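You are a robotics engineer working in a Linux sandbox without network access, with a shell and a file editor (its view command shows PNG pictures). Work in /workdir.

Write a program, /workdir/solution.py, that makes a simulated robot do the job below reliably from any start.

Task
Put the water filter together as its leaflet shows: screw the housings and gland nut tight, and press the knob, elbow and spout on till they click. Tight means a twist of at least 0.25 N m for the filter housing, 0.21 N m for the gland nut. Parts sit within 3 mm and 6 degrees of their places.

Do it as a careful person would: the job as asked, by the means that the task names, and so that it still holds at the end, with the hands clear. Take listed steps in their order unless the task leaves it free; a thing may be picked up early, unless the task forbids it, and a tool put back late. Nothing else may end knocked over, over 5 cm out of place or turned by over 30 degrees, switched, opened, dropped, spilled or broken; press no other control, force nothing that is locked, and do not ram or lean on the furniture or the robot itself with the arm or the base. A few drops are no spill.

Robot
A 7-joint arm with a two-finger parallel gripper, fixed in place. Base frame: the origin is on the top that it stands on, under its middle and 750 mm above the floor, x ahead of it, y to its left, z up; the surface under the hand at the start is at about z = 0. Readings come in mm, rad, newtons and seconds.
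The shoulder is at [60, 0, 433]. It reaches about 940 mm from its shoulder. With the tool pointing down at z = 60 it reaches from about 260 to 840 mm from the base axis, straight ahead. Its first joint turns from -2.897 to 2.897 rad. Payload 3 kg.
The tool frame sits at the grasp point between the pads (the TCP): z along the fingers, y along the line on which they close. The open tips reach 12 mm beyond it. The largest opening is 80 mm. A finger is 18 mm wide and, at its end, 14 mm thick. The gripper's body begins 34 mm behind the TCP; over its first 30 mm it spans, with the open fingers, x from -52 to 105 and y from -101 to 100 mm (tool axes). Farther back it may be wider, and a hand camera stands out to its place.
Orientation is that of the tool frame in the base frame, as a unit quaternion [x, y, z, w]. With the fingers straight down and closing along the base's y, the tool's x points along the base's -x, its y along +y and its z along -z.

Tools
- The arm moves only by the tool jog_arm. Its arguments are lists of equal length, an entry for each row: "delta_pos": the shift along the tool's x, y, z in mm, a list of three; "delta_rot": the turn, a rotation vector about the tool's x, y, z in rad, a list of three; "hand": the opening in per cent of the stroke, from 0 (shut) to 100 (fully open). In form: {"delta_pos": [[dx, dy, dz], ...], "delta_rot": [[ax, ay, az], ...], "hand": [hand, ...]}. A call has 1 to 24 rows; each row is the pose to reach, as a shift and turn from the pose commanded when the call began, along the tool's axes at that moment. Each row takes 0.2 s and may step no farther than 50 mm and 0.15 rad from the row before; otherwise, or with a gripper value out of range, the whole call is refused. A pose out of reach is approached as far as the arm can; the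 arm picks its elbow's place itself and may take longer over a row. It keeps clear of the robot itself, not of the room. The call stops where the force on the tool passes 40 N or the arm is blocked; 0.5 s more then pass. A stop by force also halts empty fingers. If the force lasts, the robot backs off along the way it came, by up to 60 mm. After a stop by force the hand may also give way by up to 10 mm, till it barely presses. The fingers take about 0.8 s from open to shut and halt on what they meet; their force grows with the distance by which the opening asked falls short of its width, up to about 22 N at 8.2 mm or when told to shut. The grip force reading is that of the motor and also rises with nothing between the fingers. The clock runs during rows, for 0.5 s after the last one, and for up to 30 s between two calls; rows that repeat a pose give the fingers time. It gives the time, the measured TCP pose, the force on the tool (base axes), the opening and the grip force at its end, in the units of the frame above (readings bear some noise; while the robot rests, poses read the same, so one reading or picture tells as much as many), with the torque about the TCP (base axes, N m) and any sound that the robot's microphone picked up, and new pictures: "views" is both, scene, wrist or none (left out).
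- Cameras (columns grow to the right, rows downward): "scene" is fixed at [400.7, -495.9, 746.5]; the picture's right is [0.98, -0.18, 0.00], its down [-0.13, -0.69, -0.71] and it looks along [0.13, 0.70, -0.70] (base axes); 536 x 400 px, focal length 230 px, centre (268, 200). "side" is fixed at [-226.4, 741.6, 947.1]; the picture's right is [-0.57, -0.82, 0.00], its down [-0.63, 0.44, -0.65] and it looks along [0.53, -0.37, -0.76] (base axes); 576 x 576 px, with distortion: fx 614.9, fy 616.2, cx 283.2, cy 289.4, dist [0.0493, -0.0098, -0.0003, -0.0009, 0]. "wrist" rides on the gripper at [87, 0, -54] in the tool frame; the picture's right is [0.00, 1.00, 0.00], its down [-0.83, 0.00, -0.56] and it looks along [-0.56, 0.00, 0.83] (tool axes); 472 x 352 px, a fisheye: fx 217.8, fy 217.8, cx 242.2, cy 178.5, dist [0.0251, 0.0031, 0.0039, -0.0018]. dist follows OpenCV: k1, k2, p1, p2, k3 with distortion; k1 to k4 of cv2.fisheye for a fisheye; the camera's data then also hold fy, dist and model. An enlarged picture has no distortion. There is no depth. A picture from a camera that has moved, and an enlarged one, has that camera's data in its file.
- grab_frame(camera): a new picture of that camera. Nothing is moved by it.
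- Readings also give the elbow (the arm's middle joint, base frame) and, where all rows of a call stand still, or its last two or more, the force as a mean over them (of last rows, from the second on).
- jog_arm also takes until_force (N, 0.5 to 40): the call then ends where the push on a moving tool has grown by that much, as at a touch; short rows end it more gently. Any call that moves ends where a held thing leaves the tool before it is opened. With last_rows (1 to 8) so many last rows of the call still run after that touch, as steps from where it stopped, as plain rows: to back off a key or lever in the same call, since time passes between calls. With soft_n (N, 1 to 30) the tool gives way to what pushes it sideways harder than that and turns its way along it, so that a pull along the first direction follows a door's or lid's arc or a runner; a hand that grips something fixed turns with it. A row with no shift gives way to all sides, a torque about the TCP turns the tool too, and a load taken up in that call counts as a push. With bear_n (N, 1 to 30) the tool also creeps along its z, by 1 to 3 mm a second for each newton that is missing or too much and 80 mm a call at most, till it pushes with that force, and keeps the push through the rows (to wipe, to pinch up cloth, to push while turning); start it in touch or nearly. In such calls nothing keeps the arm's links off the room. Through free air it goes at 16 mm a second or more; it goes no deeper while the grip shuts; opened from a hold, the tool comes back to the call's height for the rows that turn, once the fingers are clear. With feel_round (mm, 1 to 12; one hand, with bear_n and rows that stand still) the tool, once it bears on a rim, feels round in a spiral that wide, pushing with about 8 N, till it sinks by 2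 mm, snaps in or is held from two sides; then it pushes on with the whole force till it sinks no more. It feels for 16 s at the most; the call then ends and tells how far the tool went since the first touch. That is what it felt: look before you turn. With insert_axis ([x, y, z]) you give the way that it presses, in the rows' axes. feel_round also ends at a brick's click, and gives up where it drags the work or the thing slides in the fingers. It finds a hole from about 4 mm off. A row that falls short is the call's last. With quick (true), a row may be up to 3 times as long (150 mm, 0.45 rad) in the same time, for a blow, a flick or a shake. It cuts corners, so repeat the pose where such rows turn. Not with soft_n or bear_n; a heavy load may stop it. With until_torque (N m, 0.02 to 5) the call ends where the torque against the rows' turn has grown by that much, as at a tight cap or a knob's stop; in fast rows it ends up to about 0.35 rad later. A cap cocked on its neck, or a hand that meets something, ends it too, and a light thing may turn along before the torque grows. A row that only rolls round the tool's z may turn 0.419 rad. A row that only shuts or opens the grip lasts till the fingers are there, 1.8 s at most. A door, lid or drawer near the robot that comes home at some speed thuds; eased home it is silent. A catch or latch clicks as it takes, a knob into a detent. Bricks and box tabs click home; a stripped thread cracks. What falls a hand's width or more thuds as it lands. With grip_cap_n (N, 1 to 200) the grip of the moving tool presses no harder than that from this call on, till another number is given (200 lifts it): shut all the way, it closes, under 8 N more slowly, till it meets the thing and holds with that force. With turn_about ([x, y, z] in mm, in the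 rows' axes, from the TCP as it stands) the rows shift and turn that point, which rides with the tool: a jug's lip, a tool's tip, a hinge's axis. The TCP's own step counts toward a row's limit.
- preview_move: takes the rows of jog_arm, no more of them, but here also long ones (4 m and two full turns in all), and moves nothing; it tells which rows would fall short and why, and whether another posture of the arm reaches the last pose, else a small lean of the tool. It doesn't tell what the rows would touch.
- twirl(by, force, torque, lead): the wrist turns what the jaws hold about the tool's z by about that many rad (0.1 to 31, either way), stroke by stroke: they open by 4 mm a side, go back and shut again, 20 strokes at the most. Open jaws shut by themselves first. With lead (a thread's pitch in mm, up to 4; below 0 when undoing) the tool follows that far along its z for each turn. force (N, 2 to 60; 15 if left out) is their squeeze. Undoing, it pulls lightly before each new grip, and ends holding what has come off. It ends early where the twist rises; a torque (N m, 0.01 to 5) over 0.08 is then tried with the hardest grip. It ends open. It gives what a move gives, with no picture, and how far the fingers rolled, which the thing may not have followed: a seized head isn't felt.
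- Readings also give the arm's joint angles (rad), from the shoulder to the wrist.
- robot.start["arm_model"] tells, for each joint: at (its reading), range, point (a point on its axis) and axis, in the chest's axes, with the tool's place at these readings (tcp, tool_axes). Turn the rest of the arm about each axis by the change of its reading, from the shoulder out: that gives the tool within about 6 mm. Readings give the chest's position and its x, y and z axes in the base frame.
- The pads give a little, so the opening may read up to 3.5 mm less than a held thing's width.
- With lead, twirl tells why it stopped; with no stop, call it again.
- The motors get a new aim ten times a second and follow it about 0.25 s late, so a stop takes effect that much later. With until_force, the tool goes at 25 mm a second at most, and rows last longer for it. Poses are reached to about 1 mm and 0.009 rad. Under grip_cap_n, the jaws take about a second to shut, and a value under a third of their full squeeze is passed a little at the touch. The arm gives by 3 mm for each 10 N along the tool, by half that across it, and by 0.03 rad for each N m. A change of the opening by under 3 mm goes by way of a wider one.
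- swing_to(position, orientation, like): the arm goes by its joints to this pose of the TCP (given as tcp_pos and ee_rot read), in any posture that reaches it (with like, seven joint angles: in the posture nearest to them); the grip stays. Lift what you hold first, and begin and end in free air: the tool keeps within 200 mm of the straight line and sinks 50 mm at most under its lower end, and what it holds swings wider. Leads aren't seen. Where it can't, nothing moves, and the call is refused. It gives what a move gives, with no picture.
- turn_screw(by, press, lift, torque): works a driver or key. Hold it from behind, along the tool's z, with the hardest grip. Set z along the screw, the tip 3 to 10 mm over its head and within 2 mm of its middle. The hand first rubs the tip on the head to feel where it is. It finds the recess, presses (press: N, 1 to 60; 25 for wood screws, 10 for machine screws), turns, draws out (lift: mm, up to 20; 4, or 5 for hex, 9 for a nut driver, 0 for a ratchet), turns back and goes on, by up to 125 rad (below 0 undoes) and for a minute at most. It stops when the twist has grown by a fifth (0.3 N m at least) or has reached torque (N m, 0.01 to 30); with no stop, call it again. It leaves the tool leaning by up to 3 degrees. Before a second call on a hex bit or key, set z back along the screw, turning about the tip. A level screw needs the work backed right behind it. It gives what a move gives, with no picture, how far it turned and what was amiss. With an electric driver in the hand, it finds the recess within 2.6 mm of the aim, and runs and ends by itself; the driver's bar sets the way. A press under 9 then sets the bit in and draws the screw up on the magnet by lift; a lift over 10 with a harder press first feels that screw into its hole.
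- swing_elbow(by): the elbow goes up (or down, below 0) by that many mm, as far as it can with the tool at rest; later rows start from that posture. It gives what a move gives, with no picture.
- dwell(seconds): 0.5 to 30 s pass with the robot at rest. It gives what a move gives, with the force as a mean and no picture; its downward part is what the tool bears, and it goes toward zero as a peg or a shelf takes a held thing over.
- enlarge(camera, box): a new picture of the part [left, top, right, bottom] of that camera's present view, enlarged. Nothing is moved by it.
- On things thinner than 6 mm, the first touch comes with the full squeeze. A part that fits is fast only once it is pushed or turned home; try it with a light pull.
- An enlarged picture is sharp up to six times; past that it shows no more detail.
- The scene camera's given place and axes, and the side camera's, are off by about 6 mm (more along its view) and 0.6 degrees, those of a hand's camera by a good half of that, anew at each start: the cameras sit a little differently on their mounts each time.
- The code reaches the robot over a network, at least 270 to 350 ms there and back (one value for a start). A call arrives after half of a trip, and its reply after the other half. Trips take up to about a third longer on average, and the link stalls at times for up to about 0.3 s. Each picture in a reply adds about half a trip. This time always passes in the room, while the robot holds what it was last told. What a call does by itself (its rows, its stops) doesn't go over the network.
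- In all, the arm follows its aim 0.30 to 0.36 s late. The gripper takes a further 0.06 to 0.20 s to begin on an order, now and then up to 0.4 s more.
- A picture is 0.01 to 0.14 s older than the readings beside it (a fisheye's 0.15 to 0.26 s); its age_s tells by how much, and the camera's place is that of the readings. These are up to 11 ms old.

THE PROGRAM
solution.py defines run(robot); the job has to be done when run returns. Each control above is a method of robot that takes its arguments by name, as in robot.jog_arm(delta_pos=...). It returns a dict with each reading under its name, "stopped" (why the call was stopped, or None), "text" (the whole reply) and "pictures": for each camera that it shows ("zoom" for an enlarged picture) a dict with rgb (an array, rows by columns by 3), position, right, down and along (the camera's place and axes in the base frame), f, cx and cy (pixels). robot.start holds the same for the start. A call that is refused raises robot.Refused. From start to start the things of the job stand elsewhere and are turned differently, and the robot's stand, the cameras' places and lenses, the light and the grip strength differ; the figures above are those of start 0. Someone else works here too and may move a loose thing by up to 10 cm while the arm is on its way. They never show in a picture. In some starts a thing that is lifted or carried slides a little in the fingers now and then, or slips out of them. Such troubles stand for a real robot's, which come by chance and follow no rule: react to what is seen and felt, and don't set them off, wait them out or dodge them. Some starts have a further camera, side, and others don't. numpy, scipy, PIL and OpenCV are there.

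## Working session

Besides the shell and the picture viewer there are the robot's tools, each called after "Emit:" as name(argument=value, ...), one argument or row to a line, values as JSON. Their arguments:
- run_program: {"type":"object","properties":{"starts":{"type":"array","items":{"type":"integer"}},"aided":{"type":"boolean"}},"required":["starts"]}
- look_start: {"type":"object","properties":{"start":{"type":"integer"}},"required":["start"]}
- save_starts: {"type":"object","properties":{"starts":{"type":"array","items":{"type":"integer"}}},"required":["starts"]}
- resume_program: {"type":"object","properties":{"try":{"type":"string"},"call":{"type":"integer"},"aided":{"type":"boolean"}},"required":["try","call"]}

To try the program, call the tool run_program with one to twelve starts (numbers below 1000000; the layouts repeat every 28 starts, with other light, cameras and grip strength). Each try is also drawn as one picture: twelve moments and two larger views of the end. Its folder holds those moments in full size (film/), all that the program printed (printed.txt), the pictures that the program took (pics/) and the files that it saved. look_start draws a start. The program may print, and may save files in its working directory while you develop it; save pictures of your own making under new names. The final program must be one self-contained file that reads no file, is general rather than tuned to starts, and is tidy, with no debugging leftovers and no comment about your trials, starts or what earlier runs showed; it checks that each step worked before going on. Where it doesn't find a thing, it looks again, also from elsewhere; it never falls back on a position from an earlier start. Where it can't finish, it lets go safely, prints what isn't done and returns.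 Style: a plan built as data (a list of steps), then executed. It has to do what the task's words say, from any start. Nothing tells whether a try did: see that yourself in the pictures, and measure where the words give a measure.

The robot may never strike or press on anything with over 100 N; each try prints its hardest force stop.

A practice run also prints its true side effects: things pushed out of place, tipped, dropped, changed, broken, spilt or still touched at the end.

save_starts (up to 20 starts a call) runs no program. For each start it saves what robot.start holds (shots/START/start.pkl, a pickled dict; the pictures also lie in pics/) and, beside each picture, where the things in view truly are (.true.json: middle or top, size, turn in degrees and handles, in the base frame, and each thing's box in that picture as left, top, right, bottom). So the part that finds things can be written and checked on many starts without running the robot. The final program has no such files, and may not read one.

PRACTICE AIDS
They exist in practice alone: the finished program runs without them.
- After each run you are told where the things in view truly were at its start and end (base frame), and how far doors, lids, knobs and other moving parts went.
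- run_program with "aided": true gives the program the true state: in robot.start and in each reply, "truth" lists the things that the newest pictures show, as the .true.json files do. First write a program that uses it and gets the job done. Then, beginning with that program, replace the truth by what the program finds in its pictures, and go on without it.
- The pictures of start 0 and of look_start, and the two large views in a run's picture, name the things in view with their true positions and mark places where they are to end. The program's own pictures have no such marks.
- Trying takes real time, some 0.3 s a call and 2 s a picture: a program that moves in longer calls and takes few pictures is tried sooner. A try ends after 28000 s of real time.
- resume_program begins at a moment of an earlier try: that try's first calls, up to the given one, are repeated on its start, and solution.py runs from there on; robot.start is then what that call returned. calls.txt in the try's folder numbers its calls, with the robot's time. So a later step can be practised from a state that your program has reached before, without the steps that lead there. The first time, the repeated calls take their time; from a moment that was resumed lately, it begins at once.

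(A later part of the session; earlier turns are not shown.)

```bash
cd /workdir; cat src/60_scout.py
```

```text
# ---------------------------------------------------------------- getting about and looking

LOOKOUTS = [(-0.55, 0, elbow, 0, wrist, -math.pi) for elbow, wrist in ((2.585, 0.68), (2.55, 0.62), (2.62, 0.75))]
BEARINGS = (-134 * DEG, 100 * DEG)
CLUTTER = box((-2000, 2000), (-2000, 2000), (0, 140))      # where things not yet found may stand
MOUNT_SLACK = (4, 4, 8, 0.008, 0.008, 0.008)
DEMANDS = (0.68, 0.68, 0.66, 0.58, 0.4)      # the score that a small part needs from close by, round by round of a search
SMALL = 26.0


class Scout:
    """Moves the empty hand about and keeps the room's model true to the pictures."""

    def __init__(self, arm, room):
        self.arm, self.room = arm, room
        self.lens = Lens(CAMERA.copy(), np.ones(3, np.float32))
        self.fisheye = arm.robot.start["pictures"]["wrist"]
        self.rng = np.random.default_rng(0)

    def shoot(self, offset, half):
        """An enlarged picture of a square of the hand camera's view, `offset` pixels off its axis."""
        size = np.array(self.fisheye["rgb"].shape[1::-1])
        u, v = np.clip(np.add(offset, (self.fisheye["cx"], self.fisheye["cy"])), half, size - half)
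        reply = self.arm.robot.enlarge(camera="wrist", box=[round(a) for a in (u - half, v - half, u + half, v + half)])
        self.arm.listen(reply)
        return View(reply["pictures"]["zoom"], self.lens, self.arm.gap)

    def look(self, point, radius):
        """An enlarged picture of what is within `radius` of a point."""
        local, f = apply(inverse(self.arm.pose @ self.lens.mount), point), self.fisheye["f"]
        half = np.clip(f * math.atan2(radius, np.linalg.norm(local)), 40, 100)
        return self.shoot(f * between(local, Z) * unit(local[:2]), int(half))

    def swing(self, way):
        for joints in way:
            for leg in legs(self.arm.joints, joints):
                if not self.arm.swing(leg):
                    raise Trouble("the arm was stopped on its way")

    def go(self, joints, extra=()):
        """Take the empty hand to a posture, round the things in the room."""
        way = route(self.arm.joints, joints, self.room.obstacles() + list(extra), hand_balls(self.arm.opening), self.rng)
        if way is None:
            raise Trouble("there is no clear way for the arm")
        self.swing(way)

    def visit(self, point, distance, spins=np.arange(8) * 45, earlier=()):
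        """Aim the camera at a point from above, from another side than in earlier views,
        with the hand over anything that may stand around."""
        tilts = turn(headings(8)[:, :3, 0], np.array([[14], [32]]) * DEG).reshape(-1, 1, 4, 4)
        eyes = (shift(point) @ tilts @ turn(Z, np.array(spins) * DEG) @ shift(0, 0, distance) @ DOWN).reshape(-1, 4, 4)
        around = [solid for solid in self.room.in_sight() if solid.distance(point) > 12]
        extra = 12.0 * hidden(eyes[:, :3, 3], point, around, -8.0)
        for view in earlier:
            extra += 12 * np.exp(-(np.linalg.norm(unit(eyes[:, :3, 3] - point) - unit(view.eye - point), axis=-1) / 0.5) ** 2)
        found = stations((eyes @ inverse(CAMERA))[:, None], self.room.obstacles() + [CLUTTER], self.arm.opening, extra)
        if found:
            self.go(min(found, key=lambda station: station.cost + travel(station.joints[0], self.arm.joints)).joints[0], [CLUTTER])
            self.arm.jog([self.arm.aim])
        return bool(found)

    def survey(self, number):
        """Pictures of everything in reach, taken on a sweep of the first joint."""
        bearings = np.linspace(*BEARINGS, 10 + number % 2)[::1 if self.arm.joints[0] < np.mean(BEARINGS) else -1]
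        postures = [np.array([bearing, *LOOKOUTS[number % 3]]) for bearing in bearings]
        raised = np.array([np.clip(self.arm.joints[0], *BEARINGS), *postures[0][1:]])
        if self.room.base.pose is None:
            self.arm.line(shift(0, 0, max(460 - self.arm.pose[2, 3], 0)) @ self.arm.pose, 45)
            self.swing([raised])
        else:
            self.go(raised, [CLUTTER])
        views = []
        for joints in postures:
            self.swing([joints])
            views += [self.shoot((0, -78), 100), self.shoot((0, 8), 84)]
        return views

    def calibrate(self, views):
        """Learn the camera's white and its true place on the hand from the base, seen from several sides."""
        room, base = self.room, self.room.base
        self.lens.white = room.white(views)
        for view in views:
            view.develop()
        room.search_leaflet(views)
        close, start = [], heading(self.arm.pose[:3, 1]) / DEG
        for spin_by, along, distance in ((0, -110, 250), (90, 110, 330), (180, -110, 330), (270, 110, 250)):
            point = apply(base.pose, (along, 0, BASE_TOP))
            if self.visit(point, distance, start + spin_by + np.array([-25, 0, 25])):
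                close.append(self.look(point, 115))
        for reach, some in ((12, close), (6, close), (4, close + views)):
            base.pose = fit(BASE, base.pose, some or views, STAND, reach=reach, mount_slack=MOUNT_SLACK)
        base.score = score(BASE, base.pose, close or views, STAND)

    def take_stock(self):
        """Find the base, then the board and the parts."""
        room = self.room
        for number in range(3):
            views = self.survey(number)
            if room.base.score < SURE and room.search(room.base, views):
                self.calibrate(views)
            if room.base.score < SURE:
                room.base.pose, room.walls, self.lens.mount = None, [], CAMERA.copy()
                continue
            if all([room.search(thing, views) for thing in [room.board] + room.parts if thing.pose is None]):
                break
        for thing in (room.base, room.board):
            if thing.pose is None:
                raise Trouble(f"the {thing.name} is nowhere to be seen")
        room.home, room.board.kind = room.base.pose, BOARD
        for part in room.parts:
            part.score = min(part.score, LIKELY if part.kind.size < SMALL or part.kind is SPOUT else 1.0)
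        room.spots = [part.middle * (1, 1, 0) for part in room.parts if part.pose is not None and abs(part.pose[2, 3]) < 3]

    def confirm(self, thing, views):
        """Set a thing's place right from close pictures; tells whether the last of them shows it there.
        A second picture is taken in the hand's shadow, where colours count for little."""
        others = self.room.in_sight(thing)
        pose = fit(thing.kind, thing.pose, views, others, IN_PLACE)
        thing.score = score(thing.kind, pose, views[-1:], others, shade=0.5 if views[1:] else 0.05)
        if thing.score > LIKELY:
            thing.pose, thing.score = pose, 1.0
        return thing.score > LIKELY

    def blind_to(self, thing, view):
        """Whether too little of the thing is in view to judge by."""
        outline = thing.kind.outline
        return view.visible(outline, thing.pose, self.room.in_sight(thing)).sum() < 0.3 * view.samples(outline, thing.pose)[2].sum()

    def views_of(self, place, radius):
        """Pictures from two sides of what is within `radius` of a place."""
        views = []
        for _ in range(2):
            if self.visit(place, 250 + 0.55 * radius, earlier=views):
                views.append(self.look(place, radius))
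        return views

    def inspect(self, part):
        """Search for a part close to its last place; tells whether it is there."""
        room, place, radius = self.room, part.middle, 35 + part.kind.size
        views = self.views_of(place, radius)
        if min(solid.distance(place) for solid in room.board.solids()) < radius / 2:
            room.locate(room.board, views)
        return room.search(part, views, near(place, radius))

    def find(self, part):
        """Make sure of a part whose place is in doubt: look where it was, then around there, then everywhere.
        What does not look right from close by is passed over, unless nothing better turns up."""
        if part.score > SURE:
            return
        last, decoys, seen = None if part.pose is None else part.middle, [], [(0.0, None)]

        def examine():
            decoys.append(part.middle)
            seen.append((min(part.score, LIKELY), part.pose))
            self.inspect(part)
            seen.append((part.score, part.pose))
            seen.sort(key=lambda pair: -pair[0])

        for number in range(0 if last is not None else 2, len(DEMANDS)):
            demand = min(DEMANDS[number], 1.0 if part.kind.size < SMALL else SURE)
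            if number == 0:
                examine()
            else:
                views, within = (self.views_of(last, 200), near(last, 200)) if number == 1 else (self.survey(number), None)
                for _ in range(3):
                    if seen[0][0] <= demand and self.room.search(part, views, within, decoys):
                        examine()
            if seen[0][0] > demand:
                part.pose, part.score = seen[0][1], 1.0
                return
        part.pose, part.score = None, 0.0
        raise Trouble(f"the {part.name} is nowhere to be seen")

    def track_down(self, carrier):
        """Find the base or the board anew, though it may have been moved."""
        self.room.locate(carrier, self.views_of(carrier.middle, 220), widely=True)

    def locate(self, carrier, view):
        """Set right the pose of the base or the board from a picture, and go in search of it if it is not there."""
        self.room.locate(carrier, [view])
        if carrier.score < LOST:
            self.track_down(carrier)


def near(place, radius):
    return lambda point: np.linalg.norm((point - place)[:2]) < 1.15 * radius
```

```bash
cd /workdir; cat src/30_parts.py; cat dev/data.py; cat tmp/t23.py; cat dev/full.py
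```

```text
# ---------------------------------------------------------------- the kit and the room

@dataclass
class Mark:
    """A round spot of colour that a thing shows, the points at which it may be centred, and what is around it."""
    colour: str
    radius: float
    points: list
    around: str = "wood"


@dataclass
class Hold:
    """A way to hold a part: the tool's pose in the part's frame, the width held, and how awkward it is."""
    tool: np.ndarray
    width: float
    cost: float


@dataclass(eq=False)
class Kind:
    """A kind of thing, with its foot at the origin and z up, as it sits when it is on."""
    solids: list          # the room that it takes up
    shape: list           # its edges and colours
    marks: list
    rests: np.ndarray     # how it can rest on a level surface
    holds: list = ()
    symmetric: bool = True

    def __post_init__(self):
        self.outline = Outline(self.shape)
        self.balls = np.concatenate([fill(solid) for solid in self.solids])
        centres, radii = self.balls[:, :3], self.balls[:, 3:]
        self.middle = ((centres - radii).min(0) + (centres + radii).max(0)) / 2
        self.size = (np.linalg.norm(centres - self.middle, axis=-1) + radii[:, 0]).max()
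        self.spins = headings(36 if self.symmetric else 1)
        self.holds = sorted((hold for hold in self.holds if self.clears_palm(hold)), key=lambda hold: hold.cost)

    def loaded(self, riders):
        """The same with other things on it, given as (kind, pose)."""
        return replace(self, shape=self.shape + [solid.moved(pose) for kind, pose in riders for solid in kind.shape])

    def grounded(self, poses):
        """The poses, raised or lowered so that the thing just touches the table."""
        lowest = (apply(poses, self.balls[:, :3])[..., 2] - self.balls[:, 3]).min(-1)
        return up(-lowest, poses)

    def clears_palm(self, hold):
        return clearance(apply(hold.tool[None], HAND_BALLS[:, :3]), HAND_BALLS[:, 3], self.solids)[0] > 1


def holds(width, height, leans, cost=0.0, out=0.0, yaws=(0,), frame=np.eye(4)):
    """Holds that close square to the z axis of a frame of the part, and lean to either side of it (degrees).
    The TCP is `out` from the axis on the side of the lean, so that the tips clear the table under a lying part."""
    return [Hold(frame @ shift(0, 0, height) @ turn(Z, yaw * DEG) @ shift(side * out, 0, 0) @ turn(Y, side * lean * DEG) @ DOWN,
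                 width, cost + lean / 10)
            for lean in leans for side in ((1, -1) if lean else (1,)) for yaw in yaws]


def fill(solid):
    """Spheres (x, y, z, radius) that roughly fill a solid."""
    radius, _, half = solid.half
    r = min(radius, half, 9.0)
    count = 1 if radius - r < 0.5 else 12
    ring = [((radius - r) * math.cos(a), (radius - r) * math.sin(a)) for a in np.arange(count) * math.tau / count]
    centres = [(x, y, z) for x, y in ring for z in np.linspace(r - half, half - r, int((half - r) / r + 1.9))]
    return np.column_stack([apply(solid.pose, centres), np.full(len(centres), r)])


def on_axis(*heights):
    return np.outer(heights, Z)


def headings(count):
    return turn(Z, np.arange(count) * math.tau / count)


def lying(height, sides=(1,)):
    """Poses on the side, with the axis at that height, in all headings."""
    return np.concatenate([headings(20) @ shift(0, 0, height) @ turn(X, side * math.pi / 2) for side in sides])


def standing_or_lying(radius):
    return np.concatenate([headings(1), lying(radius)])


def cartridge(colour):
    return Kind([post(0, 85, 17.7)],
                [post(81, 85, 17.7, "grey"), post(4, 81, 16.8, colour), post(0, 4, 17.7), disc(85, 5.3)],
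                [Mark("grey", 17, on_axis(85, 70)), Mark(colour, 16, on_axis(25, 43))], standing_or_lying(17.7),
                holds(33.6, 68, (0, 15, 30)) + holds(33.6, 68, (45, 60), 4) + holds(33.6, 43, (90,), 4))


def spout():
    arc = [(32.4 * (1 - math.cos(a)), 0, 115.85 + 32.4 * math.sin(a)) for a in np.linspace(0, math.pi, 13)]
    line = [(0, 0, 0), *arc, (64.8, 0, 87)]
    coarse = [line[0], *arc[::3], line[-1]]
    return Kind([rod(a, b, 5.5) for a, b in zip(coarse, coarse[1:])],
                [rod(a, b, 5, "chrome" if min(a[2], b[2]) > 120 else None, a is line[0]) for a, b in zip(line, line[1:])],
                [Mark("chrome", 6, arc[::3])], lying(5, (-1, 1)),
                holds(10, 125, (0, 15, 30), yaws=(0, 180), frame=shift(1.5, 0, 0)) + holds(10, 75, (50, 65), 6, 10.3, (90, 270)), symmetric=False)


def elbow():
    solids = [post(16.5, 40, 8, "grey"), post(0, 16.5, 5, "grey"), rod((0, 0, 30.5), (22.6, 0, 30.5), 7.5, "grey"),
              rod((22.6, 0, 30.5), (25, 0, 30.5), 5.9, "blue")]
    over_all, level = shift(8.5, 0, 0), turn(Y, math.pi / 2)
    upright = holds(16, 33, (0, 15, 25, 35), yaws=(0, 180), frame=shift(2, 0, 0))
    slanting = holds(33, 32.3, (35, 45, 55), 4, 7.3, (90, 270), over_all)
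    flat = [hold for width, height, frame in ((33, 30.5, over_all), (40, 0, shift(0, 0, 20) @ level))
            for leans, out, cost in (((90,), 5.2, 0), ((90,), 8.2, 4), ((65, 115), 7.2, 3))
            for hold in holds(width, height, leans, cost, out, (90, 270), frame)]
    return Kind(solids, solids, [Mark("grey", 10, [(3, 0, 28)])], lying(8, (-1, 1)), upright + slanting + flat, symmetric=False)


RING = Kind([post(0, 4, 27.5)], [post(0, 4, 27.5, "red"), disc(4, 22.5)], [Mark("red", 27, on_axis(4))], headings(1),
            holds(55, 10.7, (0,)) + holds(55, 11.3, (15,), 1) + holds(55, 12.5, (30,), 1) + holds(55, 12.6, (0,), 5))
HOUSING = Kind([post(0, 116, 27.6), post(116, 120, 24)],
               [post(105, 115.6, 27.3, "blue"), disc(120, 23.5, "blue"), post(19, 105, 26.4), post(0, 19, 27.6, "blue")],
               [Mark("blue", 27, on_axis(120, 105, 90, 75, 60, 45, 30, 15))], standing_or_lying(27.6),
               holds(54.6, 104, (0, 15)) + holds(54.6, 106, (30,), 1, 3) + holds(54.6, 106, (45, 60), 4, 3) + holds(52.8, 60, (90,), 4))
SPINDLE = Kind([post(0, 18, 7), post(18, 44, 3.5)], [post(0, 18, 7, "brass"), post(18, 44, 3.5, "brass")],
               [Mark("brass", 7, on_axis(10, 18))], standing_or_lying(7),
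               holds(7, 37, (0, 16, 30)) + holds(7, 38, (45, 60), 4, 8.5) + holds(14, 12, (90,), 4, 6.5))
NUT = Kind([post(0, 14, 15.5)], [disc(14, 15.3, "chrome"), post(0, 14, 15.3), disc(14, 4)],
           [Mark("chrome", 15, on_axis(13))], standing_or_lying(15.5),
           holds(30.6, 15, (0, 12, 20, 30)) + holds(30.6, 15, (42,), 2) + holds(30.6, 15, (50, 60), 4) + holds(30.6, 10, (50,), 6) + holds(30.6, 7, (90,), 4, 1.5))
KNOB = Kind([post(0, 19, 14)], [post(0, 15.5, 14, "blue"), disc(19, 11.2, "blue")],
            [Mark("blue", 14, on_axis(12))], standing_or_lying(14),
            holds(28, 15.5, (0, 16, 30)) + holds(28, 12, (45, 60), 4, 1.5) + holds(28, 9, (90,), 4, 3))
ELBOW, SPOUT = elbow(), spout()

BASE_TOP = 32.0
BOSSES = [(-100.0, 0.0), (-18.0, 0.0), (64.0, 0.0)]
INLET, VALVE, OUTLET = (-162.0, 0.0), (140.0, -26.0), (140.0, 30.0)
BASE_SOLIDS = ([post(48.5, 64, 5.3, "blue", at) for at in BOSSES]
               + [post(32, 48, 9.75, "blue", INLET), box((-185, 185), (-55, 55), (0, BASE_TOP), "grey", 4),
                  post(32, 50.5, 10.7, "grey", VALVE), post(32, 50.5, 9.6, "grey", OUTLET)]
               + [post(32, 48.5, 22, "grey", at) for at in BOSSES])
BASE_SHAPE = ([post(48.5, 62, 5.3, "blue", at) for at in BOSSES] + BASE_SOLIDS[3:7] + [post(32, 47, 22, "grey", at) for at in BOSSES]
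              + [disc(48, 5.3, at=INLET)])
BASE_RIM = np.array([(u, v, 16) for u in np.linspace(-185, 185, 25) for v in np.linspace(-55, 55, 8)])
BASE = Kind(BASE_SOLIDS, BASE_SHAPE, [Mark("blue", 5.3, [(*at, 56) for at in BOSSES[:2]], "grey")], headings(72), symmetric=False)

RING_STANDS, ELBOW_HOLDER, SPOUT_HOLDER = [(-80, -82), (0, -82), (80, -82)], (-60, 83), (75, 83)
BOARD_SOLIDS = [box((-115, 115), (-117.5, 117.5), (0, 10), "brown", 1), post(10, 26, 11, "brown", ELBOW_HOLDER),
                post(10, 18, 13.9, "brown", (-74, 3.5)), post(10, 44, 13, "brown", SPOUT_HOLDER)]
BOARD = Kind(BOARD_SOLIDS + [post(10, 18, 27, at=at) for at in RING_STANDS],
             BOARD_SOLIDS + [disc(26, 5.3, at=ELBOW_HOLDER)],
             [Mark("red", 27, [(*at, 22) for at in RING_STANDS[:2]])], headings(72), symmetric=False)
BOARD_SPOTS = [(x, y, 10) for x in (-15, 25, 65) for y in (-15, 15)]
HOLDERS = {RING: [shift(*at, 18) for at in RING_STANDS], SPOUT: [shift(*SPOUT_HOLDER, 10) @ turn(Z, math.pi)]}
FULL_BOARD = BOARD.loaded([(RING, pose) for pose in HOLDERS[RING]])

LEAFLET_FACE = shift(0, -96, 0) @ turn(X, -30 * DEG)
LEAFLET = Kind([box((-212, 212), (-2, 60), (0, 307)).moved(LEAFLET_FACE), box((-212, 212), (-96, 98), (0, 4))],
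               [box((-210, 210), (0, 3), (0, 305), "grey").moved(LEAFLET_FACE)], [], headings(1), symmetric=False)
TABLE = box((-2000, 2000), (-2000, 2000), (-100, 0))
WALL = box((-2000, 2000), (420, 600), (0, 2000))


@dataclass(eq=False)
class Thing:
    name: str
    kind: Kind
    pose: np.ndarray = None
    score: float = 0.0    # how well the last pictures bore the pose out
    on: "Thing" = None    # what it has been put on, and moves with

    @property
    def middle(self):
        return apply(self.pose, self.kind.middle)

    def solids(self):
        return [] if self.pose is None else [solid.moved(self.pose) for solid in self.kind.solids]
import sys,glob,pickle,json,time
sys.path[:0]=['/workdir/tmp','/workdir/dev','/workdir']
import numpy as np, cv2
from mont import mont
from layouts import things
np.set_printoptions(precision=2,suppress=True,linewidth=200)
def survey(n):
    return pickle.load(open(sorted(glob.glob(f'/workdir/runs/*_start{n}/survey.pkl'))[-1],'rb'))
from s import *
def views_of(d, tags=('inner','outer')):
    lens=Lens(CAMERA.copy(),np.ones(3,np.float32)); V=[]
    for v in d['views']:
        if v['tag'] in tags: w=View(v['pic'],lens,80); w.tag=v['tag']; V.append(w)
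    return lens,V
def draw(view,items,others=[],scale=2,crop=None):
    im=cv2.resize(view.rgb,None,fx=scale,fy=scale,interpolation=cv2.INTER_CUBIC)
    for kind,pose in items:
        P=view.samples(kind.outline,pose)[0][view.visible(kind.outline,pose,others)]
        for u in (view.project(P)[0]+.5)*scale: im[int(u[1]):int(u[1])+2,int(u[0]):int(u[0])+2]=(255,0,255)
    if crop:
        u=((view.project(apply(items[0][1],items[0][0].middle))[0]+.5)*scale).astype(int); im=np.pad(im,((crop,crop),(crop,crop),(0,0))); u=np.clip(u,0,472*scale)
        im=im[u[1]:u[1]+2*crop,u[0]:u[0]+2*crop]
    return im
def show(T): return f'({T[0,3]:.1f},{T[1,3]:.1f},{T[2,3]:.1f}) yaw {heading(T[:3,0])/DEG:.1f} tilt {between(T[:3,2],Z)/DEG:.0f}'
def kit():
    return [Thing('ring',RING) for _ in range(3)]+[Thing('housing',HOUSING) for _ in range(3)]+[Thing(c,cartridge(k)) for c,k in (('orange','orange'),('black','black'),('white','pale'))]+[Thing(n,k) for n,k in (('spout',SPOUT),('knob',KNOB),('spindle',SPINDLE),('elbow',ELBOW),('nut',NUT))]
def centre(th,pose):
    c={'elbow':(8.5,0,20),'spout':(32.4,0,76)}.get(th.name,th.kind.middle); return apply(pose,c)
def error(th,pose,known):
    if pose is None: return 999,None
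    c=centre(th,pose); t=min((t for t in known if th.name in t['name']),key=lambda t:np.linalg.norm(c-t['centre'])); return np.linalg.norm(c-t['centre']),t
def residuals(kind,pairs,others=[]):
    """median outward offsets per solid and sort of edge; pairs=(view,pose)"""
    o=kind.outline; idx=np.concatenate([[k]*len(edge_samples(s)) for k,s in enumerate(kind.shape)]); R={}
    for v,pose in pairs:
        seen=v.visible(o,pose,others)
        if not seen.any(): continue
        P,N,_,border=v.samples(o,pose); off,st,px=v.edges(P[seen],N[seen],2.0)
        ax=np.array([kind.shape[k].pose[:3,2] for k in idx]); top=(o.second*ax).sum(-1)
        for k,t,fl,b,x,s_ in zip(idx[seen],top[seen],o.flank[seen],border[seen],off,st):
            R.setdefault((int(k),'flank' if fl and not t else ('top' if t>0 else 'bot' if t<0 else 'side')+('' if b else '-in')),[]).append((x,s_))
    for k in sorted({k for k,_ in R}):
        s=kind.shape[k]; print(f'  {k} r{s.half[0]:.1f} z{s.pose[2,3]-s.half[2]:.1f}..{s.pose[2,3]+s.half[2]:.1f}',' | '.join(f'{w} n{len(v)} {np.median([a[0] for a in v]):+.2f}~{np.median(np.abs(np.array(v)[:,0]-np.median(np.array(v)[:,0]))):.2f} s{np.median([a[1] for a in v]):.2f}' for (kk,w),v in sorted(R.items()) if kk==k))
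def load(path):
    d=pickle.load(open(path,'rb')); lens=Lens(*d['lens']); V=[]
    for p in d['pics']:
        C=p['tool']@CAMERA; V.append(View(dict(rgb=p['rgb'],f=p['f'],cx=p['centre'][0]+.5,cy=p['centre'][1]+.5,position=C[:3,3],right=C[:3,0],down=C[:3,1],along=C[:3,2]),lens,p['gap']))
    room=Room(kit())
    for th,(nm,p,s) in zip(room.things,d['things']): th.pose,th.score=p,s
    return d,lens,V,room
def looks(run,start):
    out=[]
    with open(glob.glob(f'/workdir/runs/*{run}_start{start}/looks.pkl')[0],'rb') as f:
        while True:
            try: out.append(pickle.load(f))
            except EOFError: return {d['n']:d for d in out}
def view_of(d,lens=None):
    C=d['tool']@CAMERA
    return View(dict(rgb=cv2.imdecode(d['png'],1),f=d['f'],cx=d['centre'][0]+.5,cy=d['centre'][1]+.5,position=C[:3,3],right=C[:3,0],down=C[:3,1],along=C[:3,2]),lens or Lens(*d['lens']),d['gap'])
def state(d):
    parts=[Thing(s.part,s.kind) for s in PLAN]; room=Room(parts); by={t.name:t for t in room.things}
    for nm,p,s,on in d['things']: by[nm].pose,by[nm].score,by[nm].on=p,s,by.get(on)
    room.walls=[WALL.moved(room.base.pose)] if room.base.pose is not None else []
    room.spots=d["spots"]; return room,by
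import pickle,sys,glob,re
def looks(d):
    out=[]
    with open(d+'/looks.pkl','rb') as f:
        while True:
            try: l=pickle.load(f); l.pop('png'); out.append(l)
            except EOFError: break
    return out
for d in sorted(glob.glob('runs/03[3-9]_*')+glob.glob('runs/04*')):
    try: L=looks(d); txt=open(d+'/out.txt').read()
    except Exception: continue
    if 'STEP valve knob' not in txt: continue
    seg=txt[txt.index('STEP gland nut'):txt.index('STEP valve knob')]
    g=re.findall(r'GRIP gland nut True.*force ([\d.]+)',seg); T=re.findall(r'TIGHT after ([\d.]+) turns, twists (.*)',seg); S=re.findall(r'STROKES (.*)',seg)
    ys=[]
    for l in L:
        if l['step']=='gland nut' and l['truth']:
            n=[t for t in l['truth'] if 'nut' in t['name']]; b=[t for t in l['truth'] if 'base' in t['name']]
            if n and n[0]['centre'][2]>40 and n[0]['centre'][2]<55 and not l['held']: ys.append((n[0]['yaw'],n[0]['centre'][2]))
    if ys and T: print(d[5:],g[-1:],S[-1],T[-1][0],ys[0],ys[-1],'d',(ys[0][0]-ys[-1][0])%360, T[-1][1][-36:])


# ======== DEV: hooks round the real program
def S(T): return 'None' if T is None else f'({T[0,3]:.1f},{T[1,3]:.1f},{T[2,3]:.1f} y{heading(T[:3,0])/DEG:.0f} t{between(T[:3,2],Z)/DEG:.1f})'
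DEV = {}
def truth_error(th, pose=None):
    pose = th.pose if pose is None else pose
    T = DEV['r'].truth
    if pose is None or not T: return '?'
    c = apply(pose, (8.5, 0, 20) if th.kind is ELBOW else (32.4, 0, 76) if th.kind is SPOUT else th.kind.middle)
    ts = [t for t in T if th.name.rstrip(' 123') in t['name']]
    if not ts: return '?'
    t = min(ts, key=lambda t: np.linalg.norm(c - t['centre'])); return f"err {(c - t['centre']).round(1).tolist()} tilt {t['tilt']}"
def hook(cls, name, after=None, before=None):
    old = getattr(cls, name)
    def new(self, *a, **k):
        state = before(self, *a, **k) if before else None
        t0 = time.process_time(); out = old(self, *a, **k)
        if after: after(self, out, state, time.process_time() - t0, *a, **k)
        return out
    setattr(cls, name, new)
def keep(self, v, state, dt, *a):
    f = DEV['f']
    with open('looks.pkl', 'ab') as o:
        pickle.dump(dict(n=DEV['r'].n, png=cv2.imencode('.png', v.rgb)[1], f=v.f, centre=v.centre, tool=v.tool, pose=f.arm.pose, gap=f.arm.gap, joints=f.arm.joints, lens=(v.lens.mount, v.lens.white),
                         things=[(t.name, t.pose, t.score, t.on and t.on.name) for t in f.room.things], held=f.held and f.held.name, grip=f.grip, truth=DEV['r'].truth, step=DEV.get('step'), spots=f.room.spots), o)
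hook(Scout, 'shoot', keep)
def lean_of(h): return round(math.degrees(math.acos(np.clip(-h.tool[2, 2], -1, 1))))
hook(Fitter, 'prepare', lambda s, c, _, dt, p, seat: log(f'PREP {p.name} at {S(p.pose)} {truth_error(p)} cost {c.cost:.0f} lean {lean_of(c.hold)} w{c.hold.width} to {c.goal.seat.on or "table"} cpu {dt:.0f}'))
hook(Scout, 'confirm', lambda s, ok, p0, dt, th, v: log(f'CONF #{DEV["r"].n} {th.name} {ok} s{th.score:.2f} moved {np.linalg.norm(th.middle - p0):.1f} {S(th.pose)} {truth_error(th)}'), lambda s, th, v: th.middle)
hook(Room, 'search', lambda s, ok, _, dt, th, v, *a: log(f'SRCH #{DEV["r"].n} {th.name} {ok} s{th.score:.2f} {S(th.pose)} {truth_error(th)} views {len(v)} cpu {dt:.1f}'))
hook(Room, 'locate', lambda s, o, p0, dt, th, v, **k: log(f'LOCA #{DEV["r"].n} {th.name} {k or ""} s{th.score:.2f} by {(th.pose[:2, 3] - p0[:2, 3]).round(1)} {(heading(th.pose[:3, 0]) - heading(p0[:3, 0])) / DEG:.2f} riders ' + ' '.join(truth_error(p)[4:-7] for p in s.parts if p.on is th and p.kind is RING)), lambda s, th, v, **k: th.pose)
hook(Fitter, 'stroke', lambda s, a, _, dt, b, ax, sp, th, tw: (DEV.update(turned=DEV.get('turned', 0) + a), is_tight(tw, th) and (log(f'TIGHT after {DEV.pop("turned") / math.tau:.2f} turns, twists {np.round(tw[-14:], 2).tolist()}'))))
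hook(Fitter, 'close_on', lambda s, ok, _, dt, p, h: log(f'GRIP {p.name} {ok} gap {s.arm.gap} of {h.width} force {DEV["r"].last["grasp_force"]}'))
def after_sight(s, pose, st, dt, *a):
    d = st[0] @ inverse(s.grip); d = inverse(s.grip) @ st[0]; p = s.held
    foot = apply(inverse(s.grip), (0, 0, 0)) - apply(inverse(st[0]), (0, 0, 0))
    log(f'SIGHT #{DEV["r"].n} {p.name} foot moved {foot.round(1)} turned {(rotvec(d) / DEG).round(1)} {truth_error(p)} (before {truth_error(p, s.arm.pose @ inverse(st[0]))}) base moved {(s.room.base.pose[:2, 3] - st[1][:2, 3]).round(1)} goal {S(pose)}')
hook(Fitter, 'sight', after_sight, lambda s, *a: (s.grip, s.room.base.pose))
hook(Fitter, 'lower', lambda s, ok, n0, dt, pose, seat: log(f'LOWER {s.held.name} {ok} calls {DEV["r"].n - n0} d {(s.held.pose[:3, 3] - pose[:3, 3]).round(1)} {truth_error(s.held)}'), lambda *a: DEV['r'].n)
_strokes = choose_strokes
def choose_strokes(*a):
    s = _strokes(*a); log('STROKES', s and (lean_of(s[0]), round(s[1].cost), s[2])); return s
_carry_out = carry_out
def carry_out(fitter, step, part):
    if DEV.get('only') and not any(k in step.part for k in DEV['only']): return
    DEV['step'] = step.part; log(f'STEP {step.part} #{DEV["r"].n} t{DEV["r"].last["time_s"]:.0f} cpu {time.process_time():.0f}'); return _carry_out(fitter, step, part)
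hook(Fitter, '__init__', lambda s, *a: DEV.update(f=s))
def watch_truth(self, out, st, dt, reply):
    T, f = reply.get('truth'), DEV.get('f')
    if not T or not f: return
    T = [t for t in T if not any(k in t['name'] for k in ('base', 'leaflet', 'board'))]
    old = DEV.setdefault('T', [dict(t) for t in T])
    if len(old) == len(T):
        for o, t in zip(old, T):
            near = np.linalg.norm(np.array(t['centre']) - f.arm.pose[:3, 3]) < 130 and DEV.get('step', '').rstrip(' 123') in t['name']
            if np.linalg.norm(np.array(o['centre']) - t['centre']) > 2.5 or near:
                if not near: log(f'MOVED #{DEV["r"].n} {t["name"]} {o["centre"]} -> {t["centre"]} tilt {t["tilt"]} tcp {f.arm.pose[:3, 3].round()}')
                o.update(t)
hook(Arm, 'read', watch_truth)
_print = print
def print(*a, **k):
    if 'file' in k: return _print(*a, **k)
    log('PRINT', *a); _print(*a)
_run = run
def run(robot):
    DEV['r'] = r = Proxy(robot)
    try: _run(r)
    except Exception: log('CRASH', traceback.format_exc()); _print('CRASH')
    log(f'END t{r.last["time_s"]:.0f} cpu {time.process_time():.0f}')
    b = DEV['f'].room.base.pose
    for t in r.truth or []: log('FINAL', t['name'], apply(inverse(b), t['centre']).round(1), t['tilt'], round(t['yaw'] - heading(b[:3, 0]) / DEG) % 360)
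```

```bash
cd /workdir; cat src/80_fitter.py src/90_plan.py
```

```text
# ---------------------------------------------------------------- handling the parts

SLID, UNMOVED = (1e-3, 1e-3, 3, 1e-5, 1e-5, 1e-5), (0.1, 0.1, 0.1, 1e-5, 1e-5, 1e-5)
FEELS = ((0, 3), (0, 4), (4.5, 3), (-4.5, 3))      # searches for a hole: how far aside along the pads, and how wide
FULL_SQUEEZE = 200
NEW_GRIP, AWKWARD = 10.0, 20.0      # what it costs to set a part down on the way, and from which cost on that is weighed
LAST_RESORT = 80.0                  # what it costs to put it aside without knowing how it will come to lie
SWINGS = [(end * X, side * angle * DEG) for angle in (1.5, 2.5, 3.5, 5, 7, 10) for side in (1, -1) for end in (185, -185)]


@dataclass
class Thread:
    """A screw joint, and the holds and stroke angles with which it can be turned."""
    length: float
    pitch: float
    tight: float          # N m
    squeeze: float        # N
    holds: list
    spans: tuple


HOUSING_THREAD = Thread(9.5, 3.0, 0.25, 16, holds(54.6, 104, (0,)), (3.0, 1.6, 0.8))
NUT_THREAD = Thread(4.4, 1.45, 0.21, 32, holds(30.6, 12, (0, 12, 20, 28, 36)), (1.0, 0.7, 0.45, 0.25))


class Fitter:
    """Takes parts up and puts them on. `grip` is the tool's pose in the frame of the part that it holds."""

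    def __init__(self, robot, parts):
        self.arm, self.room = Arm(robot), Room(parts)
        self.scout = Scout(self.arm, self.room)
        self.held = self.grip = self.width = self.taken_at = None
        self.shunned = []     # postures from which the present step has gone wrong

    def toll(self, joints):
        """What it costs to bring the empty hand to a posture."""
        return 0.4 * travel(joints, self.arm.joints) + 6 * sum(travel(joints, other) < 0.7 for other in self.shunned)

    def goal(self, part, seat):
        carrier = getattr(self.room, seat.on)
        return Goal(up(seat.let_go, carrier.pose @ seat.pose @ part.kind.spins), seat)

    def on_the_table(self, part, rests):
        """The part in any of the resting poses, at the clearest places on the board or where parts have stood."""
        room = self.room
        spots = [spot for spot in room.spots if np.linalg.norm(spot - room.base.middle) < 350]
        spots = np.array(spots + list(apply(room.board.pose, BOARD_SPOTS)))
        space = gaps(spots[:, None] + 20 * Z, np.zeros(1), room.in_sight(part, room.board), 130).min(-1)
        merit = space - np.abs(np.linalg.norm(spots - SHOULDER * (1, 1, 0), axis=-1) - 450) / 4
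        spots = spots[unlike(spots / 60, -merit + 1000 * (space < part.kind.size), 3)]
        centred = shift(-apply(rests, part.kind.middle) * (1, 1, 0)) @ rests
        poses = (shift(spots)[:, None] @ centred).reshape(-1, 4, 4)
        free = clearance(apply(poses, part.kind.balls[:, :3]), part.kind.balls[:, 3], room.in_sight(part)) > -1
        return Goal(poses[free], ON_THE_TABLE)

    def upright(self, part):
        """Where the part can be stood upright."""
        if part.kind in STANDS:
            return Goal(self.room.board.pose @ STANDS[part.kind].pose @ headings(24), STANDS[part.kind])
        return self.on_the_table(part, headings(12))

    def lying(self, part):
        rests = part.kind.rests[part.kind.rests[:, 2, 2] < 0.5]
        return self.on_the_table(part, rests @ turn(Z, part.kind.symmetric * math.pi / 2))

    def aside(self, part):
        """Anywhere in the open, the same way up as now."""
        return self.on_the_table(part, headings(12) @ part.kind.grounded(part.pose))

    def prepare(self, part, seat):
        """How to take the part up, and where to: its seat, or first a place where it can be gripped better."""
        goals, solids = [self.goal(part, seat)], self.room.obstacles(part)
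        choices = [choose(part, goals[0], solids, self.toll, self.scout.rng)]

        def onward(rest):
            return np.min([onward_costs(part, rest.poses, goal, solids) for goal in goals], axis=0)

        for stage in [self.upright] * (1 + (part.kind in STANDS)) + [self.lying] * int(part.pose[2, 2] < 0.7):
            if any(choice and choice.cost < AWKWARD + NEW_GRIP * len(goals) for choice in choices):
                break
            rest = stage(part)
            goals.append(replace(rest, extra=NEW_GRIP + onward(rest)))
            choices.append(choose(part, goals[-1], solids, self.toll, self.scout.rng))
        if not any(choice and choice.cost < LAST_RESORT + AWKWARD for choice in choices):
            rest = self.aside(part)
            rest = replace(rest, extra=LAST_RESORT + np.minimum(onward(rest), LAST_RESORT) / 4, holds=holds_as_it_lies(part, solids))
            choices.append(choose(part, rest, solids, self.toll, self.scout.rng))
        if not any(choices):
            part.score = 0.0
            raise Trouble(f"the hand cannot get at the {part.name}")
        return min(filter(None, choices), key=lambda choice: choice.cost)

    def take(self, part, seat):
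        """Find the part, grip it and lift it; returns the choice that was made for it."""
        arm, scout = self.arm, self.scout
        for _ in range(6):
            scout.find(part)
            choice = self.prepare(part, seat)
            part.pose, part.on, hold, pick = choice.pose, None, choice.hold, choice.carry.pick
            arm.fingers(hold.width + ROOM_TO_OPEN)
            scout.go(pick.joints[-1])
            arm.jog([arm.aim])
            views = [scout.look(part.middle, 100)]
            if not scout.blind_to(part, views[0]) and not scout.confirm(part, views):
                continue
            way = part.pose @ inverse(choice.pose) @ pick.poses
            if apart(way[0], pick.poses[0], 40) > 5:
                continue
            if arm.line(way[-1]) and self.reach(way[0]):
                views.append(scout.look(part.middle, 20 + part.kind.size))
                in_place = scout.blind_to(part, views[1]) or scout.confirm(part, views)
                if in_place and apart(part.pose @ hold.tool, way[0], 20) < 3 and self.close_on(part, hold):
                    if self.move(stride(arm.aim, way[1], 5), until_force=12) and self.move(stride(way[1], way[-1], 15)):
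                        return choice
                    self.move(stride(arm.aim, way[0], 4), until_force=4)
            self.held, part.score = None, 0.0
            self.shunned.append(pick.joints[-1])
            arm.fingers(hold.width + ROOM_TO_OPEN)
            arm.line(way[-1], 12)
        raise Trouble(f"the {part.name} could not be gripped")

    def reach(self, tool):
        """Bring the open fingers down round a part; it will do if their tips touch just short of the pose."""
        arm = self.arm
        return arm.line(tool, 5, until_force=5) or (apart(arm.pose, tool) < 3 and arm.line(up(0.6, arm.pose)))

    def close_on(self, part, hold):
        """Shut the fingers, which centre the part between them; tells whether they hold it."""
        self.arm.jog([self.arm.aim], [0], grip_cap_n=FULL_SQUEEZE)
        if not -4.5 < self.arm.gap - hold.width < 2:
            return False
        off = inverse(self.arm.pose) @ part.pose @ hold.tool
        self.grip = hold.tool @ inverse(shift(off[:3, 3] * (1, 0, 1)) @ turn(Y, rotvec(off)[1]))
        self.held, self.width, self.taken_at = part, hold.width, self.arm.pose
        return True

    def move(self, rows, **options):
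        """Jog with a part in the fingers; tells whether all rows were run."""
        arm, part = self.arm, self.held
        done = arm.jog(rows, **options)
        part.pose = arm.pose @ inverse(self.grip)
        if "left the tool" in arm.stopped or arm.gap < self.width - 5:
            part.pose, part.score, self.held = up(-part.pose[2, 3], part.pose), 0.0, None
            raise Trouble(f"the {part.name} slipped out of the fingers")
        return done

    def plan_carry(self, goal):
        """A carry from the present posture to the goal; None if there is none."""
        arm, solids = self.arm, self.room.obstacles(self.held)
        here, balls = Station(0, arm.pose[None], arm.joints[None], 0.0), loaded_hand(self.held.kind, self.grip, self.width)
        places = workable(goal.poses @ self.grip, goal.rise, solids, self.width, goal.extra)
        ends = np.reshape([place.joints[-1] for place in places], (-1, 7))
        tries = unlike(ends, [place.cost + self.toll(place.joints[-1]) for place in places], 10)
        return next(filter(None, (carrying([here], places[k], solids, balls, self.scout.rng) for k in tries)), None)

    def bring(self, goal, carry):
        """Bring the held part over one of the goal's poses, and return that pose.
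        Where the arm cannot go on, it goes back the way that it came and tries another."""
        arm = self.arm
        for _ in range(3):
            carry = carry or self.plan_carry(goal)
            if not carry:
                break
            rows = [arm.aim] + stride(arm.aim, carry.rows[0]) + list(carry.rows[1:])
            if self.move(rows[1:]):
                return goal.poses[carry.place.index]
            done = apart(np.array(rows), arm.pose).argmin()
            self.move(stride(arm.aim, rows[done]) + rows[:done][::-1])
            self.shunned += [carry.pick.joints[-1], carry.place.joints[-1]]
            carry = None
        raise Trouble(f"the {self.held.name} could not be carried to its place")

    def notice_slide(self, view):
        """See whether the held part has slid between the fingers, along any way that was down since it was taken up."""
        part, tool, others = self.held, self.arm.pose, self.room.in_sight(self.held)

        def merit(pose):
            return score(part.kind, pose, [view], others, ignore=tool[:3, 1])

        unmoved = max(merit(part.pose), merit(fit(part.kind, part.pose, [view], others, UNMOVED, 1.5)))
        once_up = (tool @ inverse(self.taken_at))[:3, 2]
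        ways = unit(np.linspace(Z, once_up, 1 + round(between(Z, once_up) / 0.4)))
        slid = max((fit(part.kind, shift(-depth * way) @ part.pose, [view], others, SLID, 3, aligning(Z, way))
                    for way in ways for depth in range(1, 22, 4)), key=merit)
        if merit(slid) > 1.33 * unmoved + 0.02 and apart(slid, part.pose) > 2:
            part.pose, self.grip = slid, inverse(slid) @ tool

    def sight(self, pose, seat):
        """From just above, see where the seat is and how the part sits in the fingers; returns the part's goal."""
        arm, part = self.arm, self.held
        hover = up(seat.entry + HOVER, pose @ self.grip)
        if not self.move(stride(arm.aim, hover, 12) + [hover], until_force=5):
            self.move([up(8, arm.aim)] * 2)
        view = self.scout.look(part.pose[:3, 3], 150)
        self.notice_slide(view)
        if seat.on:
            carrier = getattr(self.room, seat.on)
            pose = inverse(carrier.pose) @ pose
            self.room.locate(carrier, [view])
            pose = carrier.pose @ pose
        return pose

    def sink(self, tool, force):
        """Go straight down to a little under the height of a tool pose, or till a touch; returns the height left."""
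        arm = self.arm
        self.move(stride(arm.aim, up(tool[2, 3] - 2 - arm.aim[2, 3], arm.aim), 2.5), until_force=force)
        return arm.pose[2, 3] - tool[2, 3]

    def enter(self, tool, seat, radius):
        """Go down, and rub round with a light push on each rim that is met; tells whether the part has got in."""
        arm, height = self.arm, self.sink(tool, 4)
        while height > max(seat.rim - 2.5, 2.8) and not self.clicked():
            self.move([arm.aim] * 3, bear_n=2.5, feel_round=radius, insert_axis=(-arm.aim[2, :3]).round(3).tolist())
            height, before = arm.pose[2, 3] - tool[2, 3], height
            if height > before - 2:
                if "sank" not in arm.stopped:
                    return False
                break
        if height > 2.8 and not self.clicked():
            height = self.sink(tool, 8)
        return height < 2.8 or abs(height - seat.rim) > 2.5 or self.clicked()

    def lower(self, pose, seat):
        """Lower the held part to a pose; where it finds no way in, try again a little aside. Tells whether it is there."""
        arm, tool = self.arm, pose @ self.grip
        self.move(stride(arm.aim, up(seat.entry + 12, tool), 4))
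        if not seat.on:
            self.sink(tool, 4)
            return True
        for aside, radius in FEELS:
            over = shift(aside * unit(np.cross(tool[:3, 1], Z))) @ up(arm.aim[2, 3] - tool[2, 3], tool)
            if apart(over, arm.aim) > 0.5 and not self.move(stride(arm.aim, over, 3), until_force=7):
                break
            if self.enter(tool, seat, radius):
                return True
            self.move([up(5, arm.aim)] * 2)
        return False

    def click(self):
        """Press the held part down till it clicks; tells whether it has."""
        for force in (6, 10, 16, None):
            self.move([self.arm.aim])
            if self.clicked() or not force:
                return self.clicked()
            self.move(stride(self.arm.aim, up(-2 - force / 3, self.arm.aim), 1), until_force=force)

    def clicked(self):
        latch = [sound for sound in self.arm.sounds if any(word in sound for word in ("snap", "click", "pop"))]
        return bool(latch) and "pop" not in latch[-1].split()[-1]

    def let_go(self, rise):
        self.arm.fingers(self.width + ROOM_TO_OPEN)
        self.held = None
        self.arm.rise(rise)

    def set_down(self, goal, carry=None, clicks=False):
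        """Carry the held part to the goal, put it on and let go."""
        arm, part, seat = self.arm, self.held, goal.seat
        pose = self.bring(goal, carry)
        for _ in range(2):
            pose = self.sight(pose, seat)
            arm.sounds.clear()
            if self.lower(pose, seat) and (not clicks or self.click()):
                self.let_go(goal.rise)
                part.pose, part.score, part.on = pose, LIKELY, getattr(self.room, seat.on, None)
                return
            self.move(stride(arm.aim, up(seat.entry + HOVER - part.pose[2, 3] + pose[2, 3], arm.aim), 4))
        raise Trouble(f"the {part.name} would not go on")

    def check(self, part, seat, height=0.0):
        """See that the part sits on its seat, or that much above it."""
        room, scout = self.room, self.scout
        part.on, view = None, scout.look(part.middle, 150)
        scout.locate(room.base, view)
        part.pose = place = up(height, room.base.pose @ seat.pose)

        def sits():
            ends = np.outer((0, 2), part.kind.middle)
            return np.linalg.norm(apply(part.pose, ends) - apply(place, ends), axis=-1).max() < 3

        if not (scout.confirm(part, [view]) and sits() or scout.inspect(part) and sits()):
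            raise Trouble(f"the {part.name} does not sit as it should")
        part.pose, part.score, part.on = place, 1.0, room.base

    def deliver(self, part, seat, clicks=False):
        """Bring a part to its seat, setting it down for a new grip on the way where that is needed."""
        self.make_room(part, seat)
        for _ in range(6):
            choice = self.take(part, seat)
            self.set_down(choice.goal, choice.carry, clicks and choice.goal.seat is seat)
            if choice.goal.seat is seat:
                return
        raise Trouble(f"no grip on the {part.name} suits its seat")

    def put_on(self, part, seat):
        self.deliver(part, seat)
        self.check(part, seat)

    def press_on(self, part, seat):
        self.deliver(part, seat, clicks=True)
        self.scout.locate(self.room.base, self.scout.look(part.middle, 150))
        if not self.clicked():
            raise Trouble(f"the {part.name} came loose again")

    def screw_on(self, part, seat, thread):
        """Put a part on its thread unless it is there, and turn it tight."""
        if part.on is not self.room.base:
            self.deliver(part, seat)
            self.check(part, seat, thread.length)
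        self.tighten(part, seat, thread)

    def tighten(self, part, seat, thread):
        """Turn a part clockwise, stroke by stroke, till it is tight."""
        arm, base = self.arm, self.room.base
        strokes = choose_strokes(thread, base.pose @ seat.pose, self.room.obstacles(part), self.toll)
        if not strokes:
            raise Trouble(f"there is no room to turn the {part.name}")
        hold, station, span = strokes
        begin, opening, twists = inverse(base.pose) @ station.poses[6], hold.width + 9, []
        height = part.pose[2, 3] - seat.pose[2, 3]
        arm.fingers(opening)
        self.scout.go(station.joints[-1])
        self.shunned.append(station.joints[-1])
        if not self.reach(up(height, base.pose @ begin)):
            raise Trouble(f"the fingers met something beside the {part.name}")
        while not is_tight(twists, thread):
            if height < -1.5 * thread.pitch:
                raise Trouble(f"the {part.name} does not get tight")
            tool = up(max(height, 0), base.pose @ begin)
            rows = [arm.aim] + stride(arm.aim, tool) + [tool] * 3
            arm.jog(rows, [opening] * (len(rows) - 1) + [0], grip_cap_n=thread.squeeze)
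            if abs(arm.gap - hold.width) > 5:
                raise Trouble(f"the fingers have lost the {part.name}")
            self.give_way()
            turned = self.stroke(up(max(height, 0), base.pose @ begin), (base.pose @ seat.pose)[:3, 3], span, thread, twists)
            height -= turned * thread.pitch / math.tau
            self.give_way()
            part.pose = up(max(height, 0), base.pose @ seat.pose)
        if height > 1.2 * thread.pitch:
            raise Trouble(f"the {part.name} sticks on its thread")
        part.pose = base.pose @ seat.pose
        arm.fingers(opening)
        arm.rise(LIFT)
        self.scout.locate(base, self.scout.look(part.middle, 150))

    def gets_at(self, part, seat, pose):
        """Whether the hand could put the part on its seat with the base at a pose."""
        room, before = self.room, self.room.base.pose
        room.move(room.base, pose)
        goal, solids = self.goal(part, seat), room.obstacles(part)
        room.move(room.base, before)
        return any(workable(goal.poses @ hold.tool, goal.rise, solids, hold.width) for hold in part.kind.holds)

    def make_room(self, part, seat):
        """Where the hand cannot get at a seat, swing one end of the base a little aside."""
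        room, base = self.room, self.room.base
        housings = [rider for rider in room.riders(base) if rider.kind is HOUSING]

        def helps(pivot, angle):
            way = base.pose @ about(pivot, turn(Z, angle * np.linspace(0.2, 1.2, 6)))
            return (apart(way[-1], room.home) < 45 and all(self.gets_at(part, seat, pose) for pose in way[3:])
                    and clearance(apply(way, BASE_RIM), 0, room.in_sight(base, *room.riders(base))).min() > 8)

        for _ in range(3):
            swing = housings and not self.gets_at(part, seat, base.pose) and next((swing for swing in SWINGS if helps(*swing)), None)
            if not swing:
                return
            pivot = apply(base.pose, swing[0])
            self.swing_base(max(housings, key=lambda housing: np.linalg.norm(housing.middle - pivot)), about(pivot, turn(Z, swing[1])))

    def swing_base(self, housing, motion):
        """Take the weight off one end of the base by a housing, and move it. The hand's turn can only tighten the housing."""
        arm, thread = self.arm, replace(HOUSING_THREAD, spans=(0.03 + max(-rotvec(motion)[2], 0),))
        strokes = choose_strokes(thread, housing.pose, self.room.obstacles(housing), self.toll,
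                                 apply(motion, housing.middle) - housing.middle)
        if not strokes:
            raise Trouble("there is no room to move the base")
        hold, station, _ = strokes
        arm.fingers(hold.width + 9)
        self.scout.go(station.joints[-1])
        if self.reach(station.poses[6]):
            arm.jog([arm.aim], [0], grip_cap_n=28)
            for pose in (*up(9, station.poses[[6, 0]]), up(1, station.poses[0])):
                arm.line(pose, 2, rest=1, until_force=25)
        arm.fingers(hold.width + 9)
        arm.rise(LIFT)
        self.scout.track_down(self.room.base)

    def give_way(self):
        """The base is loose: where a gripped part on it pushes the hand aside, it stands a little that way."""
        push, base = self.arm.force * (1, 1, 0), self.room.base
        self.room.move(base, shift(unit(push) * np.clip((np.linalg.norm(push) - 2) / 8, 0, 0.8)) @ base.pose)

    def stroke(self, begin, axis, span, thread, twists):
        """Turn on from a pose; where the twist rises, in small steps with a reading after each. Returns the angle."""
        arm, angle, wary = self.arm, 0.0, 2 * (max(twists[-2:], default=0) > 0.15)
        while angle < span - 0.02 and not is_tight(twists, thread):
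            end = min(angle + 0.05, span) if wary else span
            angles = np.linspace(angle, end, math.ceil((end - angle) / 0.075) + 1)[1:]
            rows = up(-0.6 - angles * thread.pitch / math.tau, about(axis, turn(Z, -angles)) @ begin)
            if wary:
                arm.jog([rows[-1]] * 2)
            done = wary or arm.jog(rows, until_torque=thread.tight + 0.1)
            if not done and "torque" not in arm.stopped:
                return angle + 0.1
            angle = end if done else max(-rotvec(arm.aim @ inverse(begin))[2], angle)
            twists.append(arm.moment[2])
            wary = 3 if not done or twists[-1] > 0.15 else max(wary - 1, 0)
        return angle


def is_tight(twists, thread):
    """Whether the twist is far over the mark, or has been over it time and again while the fingers slip."""
    shares = np.array(twists[-40:]) / thread.tight
    return (shares > 2.4).any() or (shares[-8:] > 1.8).sum() >= 2 or (shares > 1.2).sum() >= 6


# ---------------------------------------------------------------- the plan

@dataclass
class Step:
    text: str
    action: object
    part: str
    kind: Kind
    seat: Seat
    options: dict = field(default_factory=dict)


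def on_base(at, foot, rims, let_go=None, facing=0.0):
    """A seat on the base, from the heights of the part's foot: at the end, on the rims on its way, and when it is let go."""
    let_go = let_go or foot
    return Seat("base", shift(*at, foot) @ turn(Z, facing * DEG), let_go - foot, max(rims) - let_go, min(rims) - let_go)


CARTRIDGES = [("white", "pale"), ("black", "black"), ("orange", "orange")]      # from the inlet end

PLAN = (
    [Step("lay it over its boss", Fitter.put_on, f"seal ring {k + 1}", RING, on_base(at, 32, (64, 48.5), 36))
     for k, at in enumerate(BOSSES)]
    + [Step("stand it on its pin", Fitter.put_on, f"{name} cartridge", cartridge(colour), on_base(at, 48.5, (64,)))
       for (name, colour), at in zip(CARTRIDGES, BOSSES)]
    + [Step("screw it tight", Fitter.screw_on, f"filter housing {k + 1}", HOUSING, on_base(at, 35.8, (133.5, 48.5), 45.3),
            {"thread": HOUSING_THREAD}) for k, at in enumerate(BOSSES)]
    + [Step("stand it in the valve", Fitter.put_on, "valve spindle", SPINDLE, on_base(VALVE, 32, (50.5,))),
       Step("screw it tight", Fitter.screw_on, "gland nut", NUT, on_base(VALVE, 39, (76, 50.5), 43.4), {"thread": NUT_THREAD}),
       Step("press it on", Fitter.press_on, "valve knob", KNOB, on_base(VALVE, 64, (76,))),
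       Step("press it in", Fitter.press_on, "inlet elbow", ELBOW, on_base(INLET, 32, (48,), facing=180)),
       Step("press it in", Fitter.press_on, "swivel spout", SPOUT, on_base(OUTLET, 32, (50.5,), facing=-90))])
TRIES = 4


def free_the_hand(fitter):
    """Set down what is held, and lift the hand clear."""
    arm = fitter.arm
    for rest in (fitter.upright, fitter.aside):
        with suppress(Trouble):
            if fitter.held:
                fitter.set_down(rest(fitter.held))
    if fitter.held:
        fitter.held.score = 0.0
        arm.line(up(-fitter.held.pose[2, 3], arm.aim), 2.5, until_force=4)
        fitter.let_go(LIFT)
    if arm.gap < STROKE - 2:
        arm.fingers(arm.gap + ROOM_TO_OPEN)
    arm.rise(max(190 - arm.aim[2, 3], 0))


def carry_out(fitter, step, part):
    """Do a step; after a trouble, look at the base and the board anew and try again."""
    fitter.shunned.clear()
    for tried in range(1, TRIES + 1):
        try:
            for carrier in (fitter.room.base, fitter.room.board) if tried > 1 else ():
                fitter.scout.track_down(carrier)
            return step.action(fitter, part, step.seat, **step.options)
        except (Trouble, fitter.arm.robot.Refused) as trouble:
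            print(f"{step.part}: {trouble}")
            free_the_hand(fitter)
    raise Trouble(f"the {step.part} has been tried {TRIES} times")


def run(robot):
    parts = [Thing(step.part, step.kind) for step in PLAN]
    fitter, done = Fitter(robot, parts), 0
    try:
        fitter.scout.take_stock()
        for step, part in zip(PLAN, parts):
            carry_out(fitter, step, part)
            done += 1
        free_the_hand(fitter)
    except (Trouble, robot.Refused) as trouble:
        print(f"Stopped: {trouble}")
    for step in PLAN[done:]:
        print(f"Not done: {step.part}, {step.text}")
```

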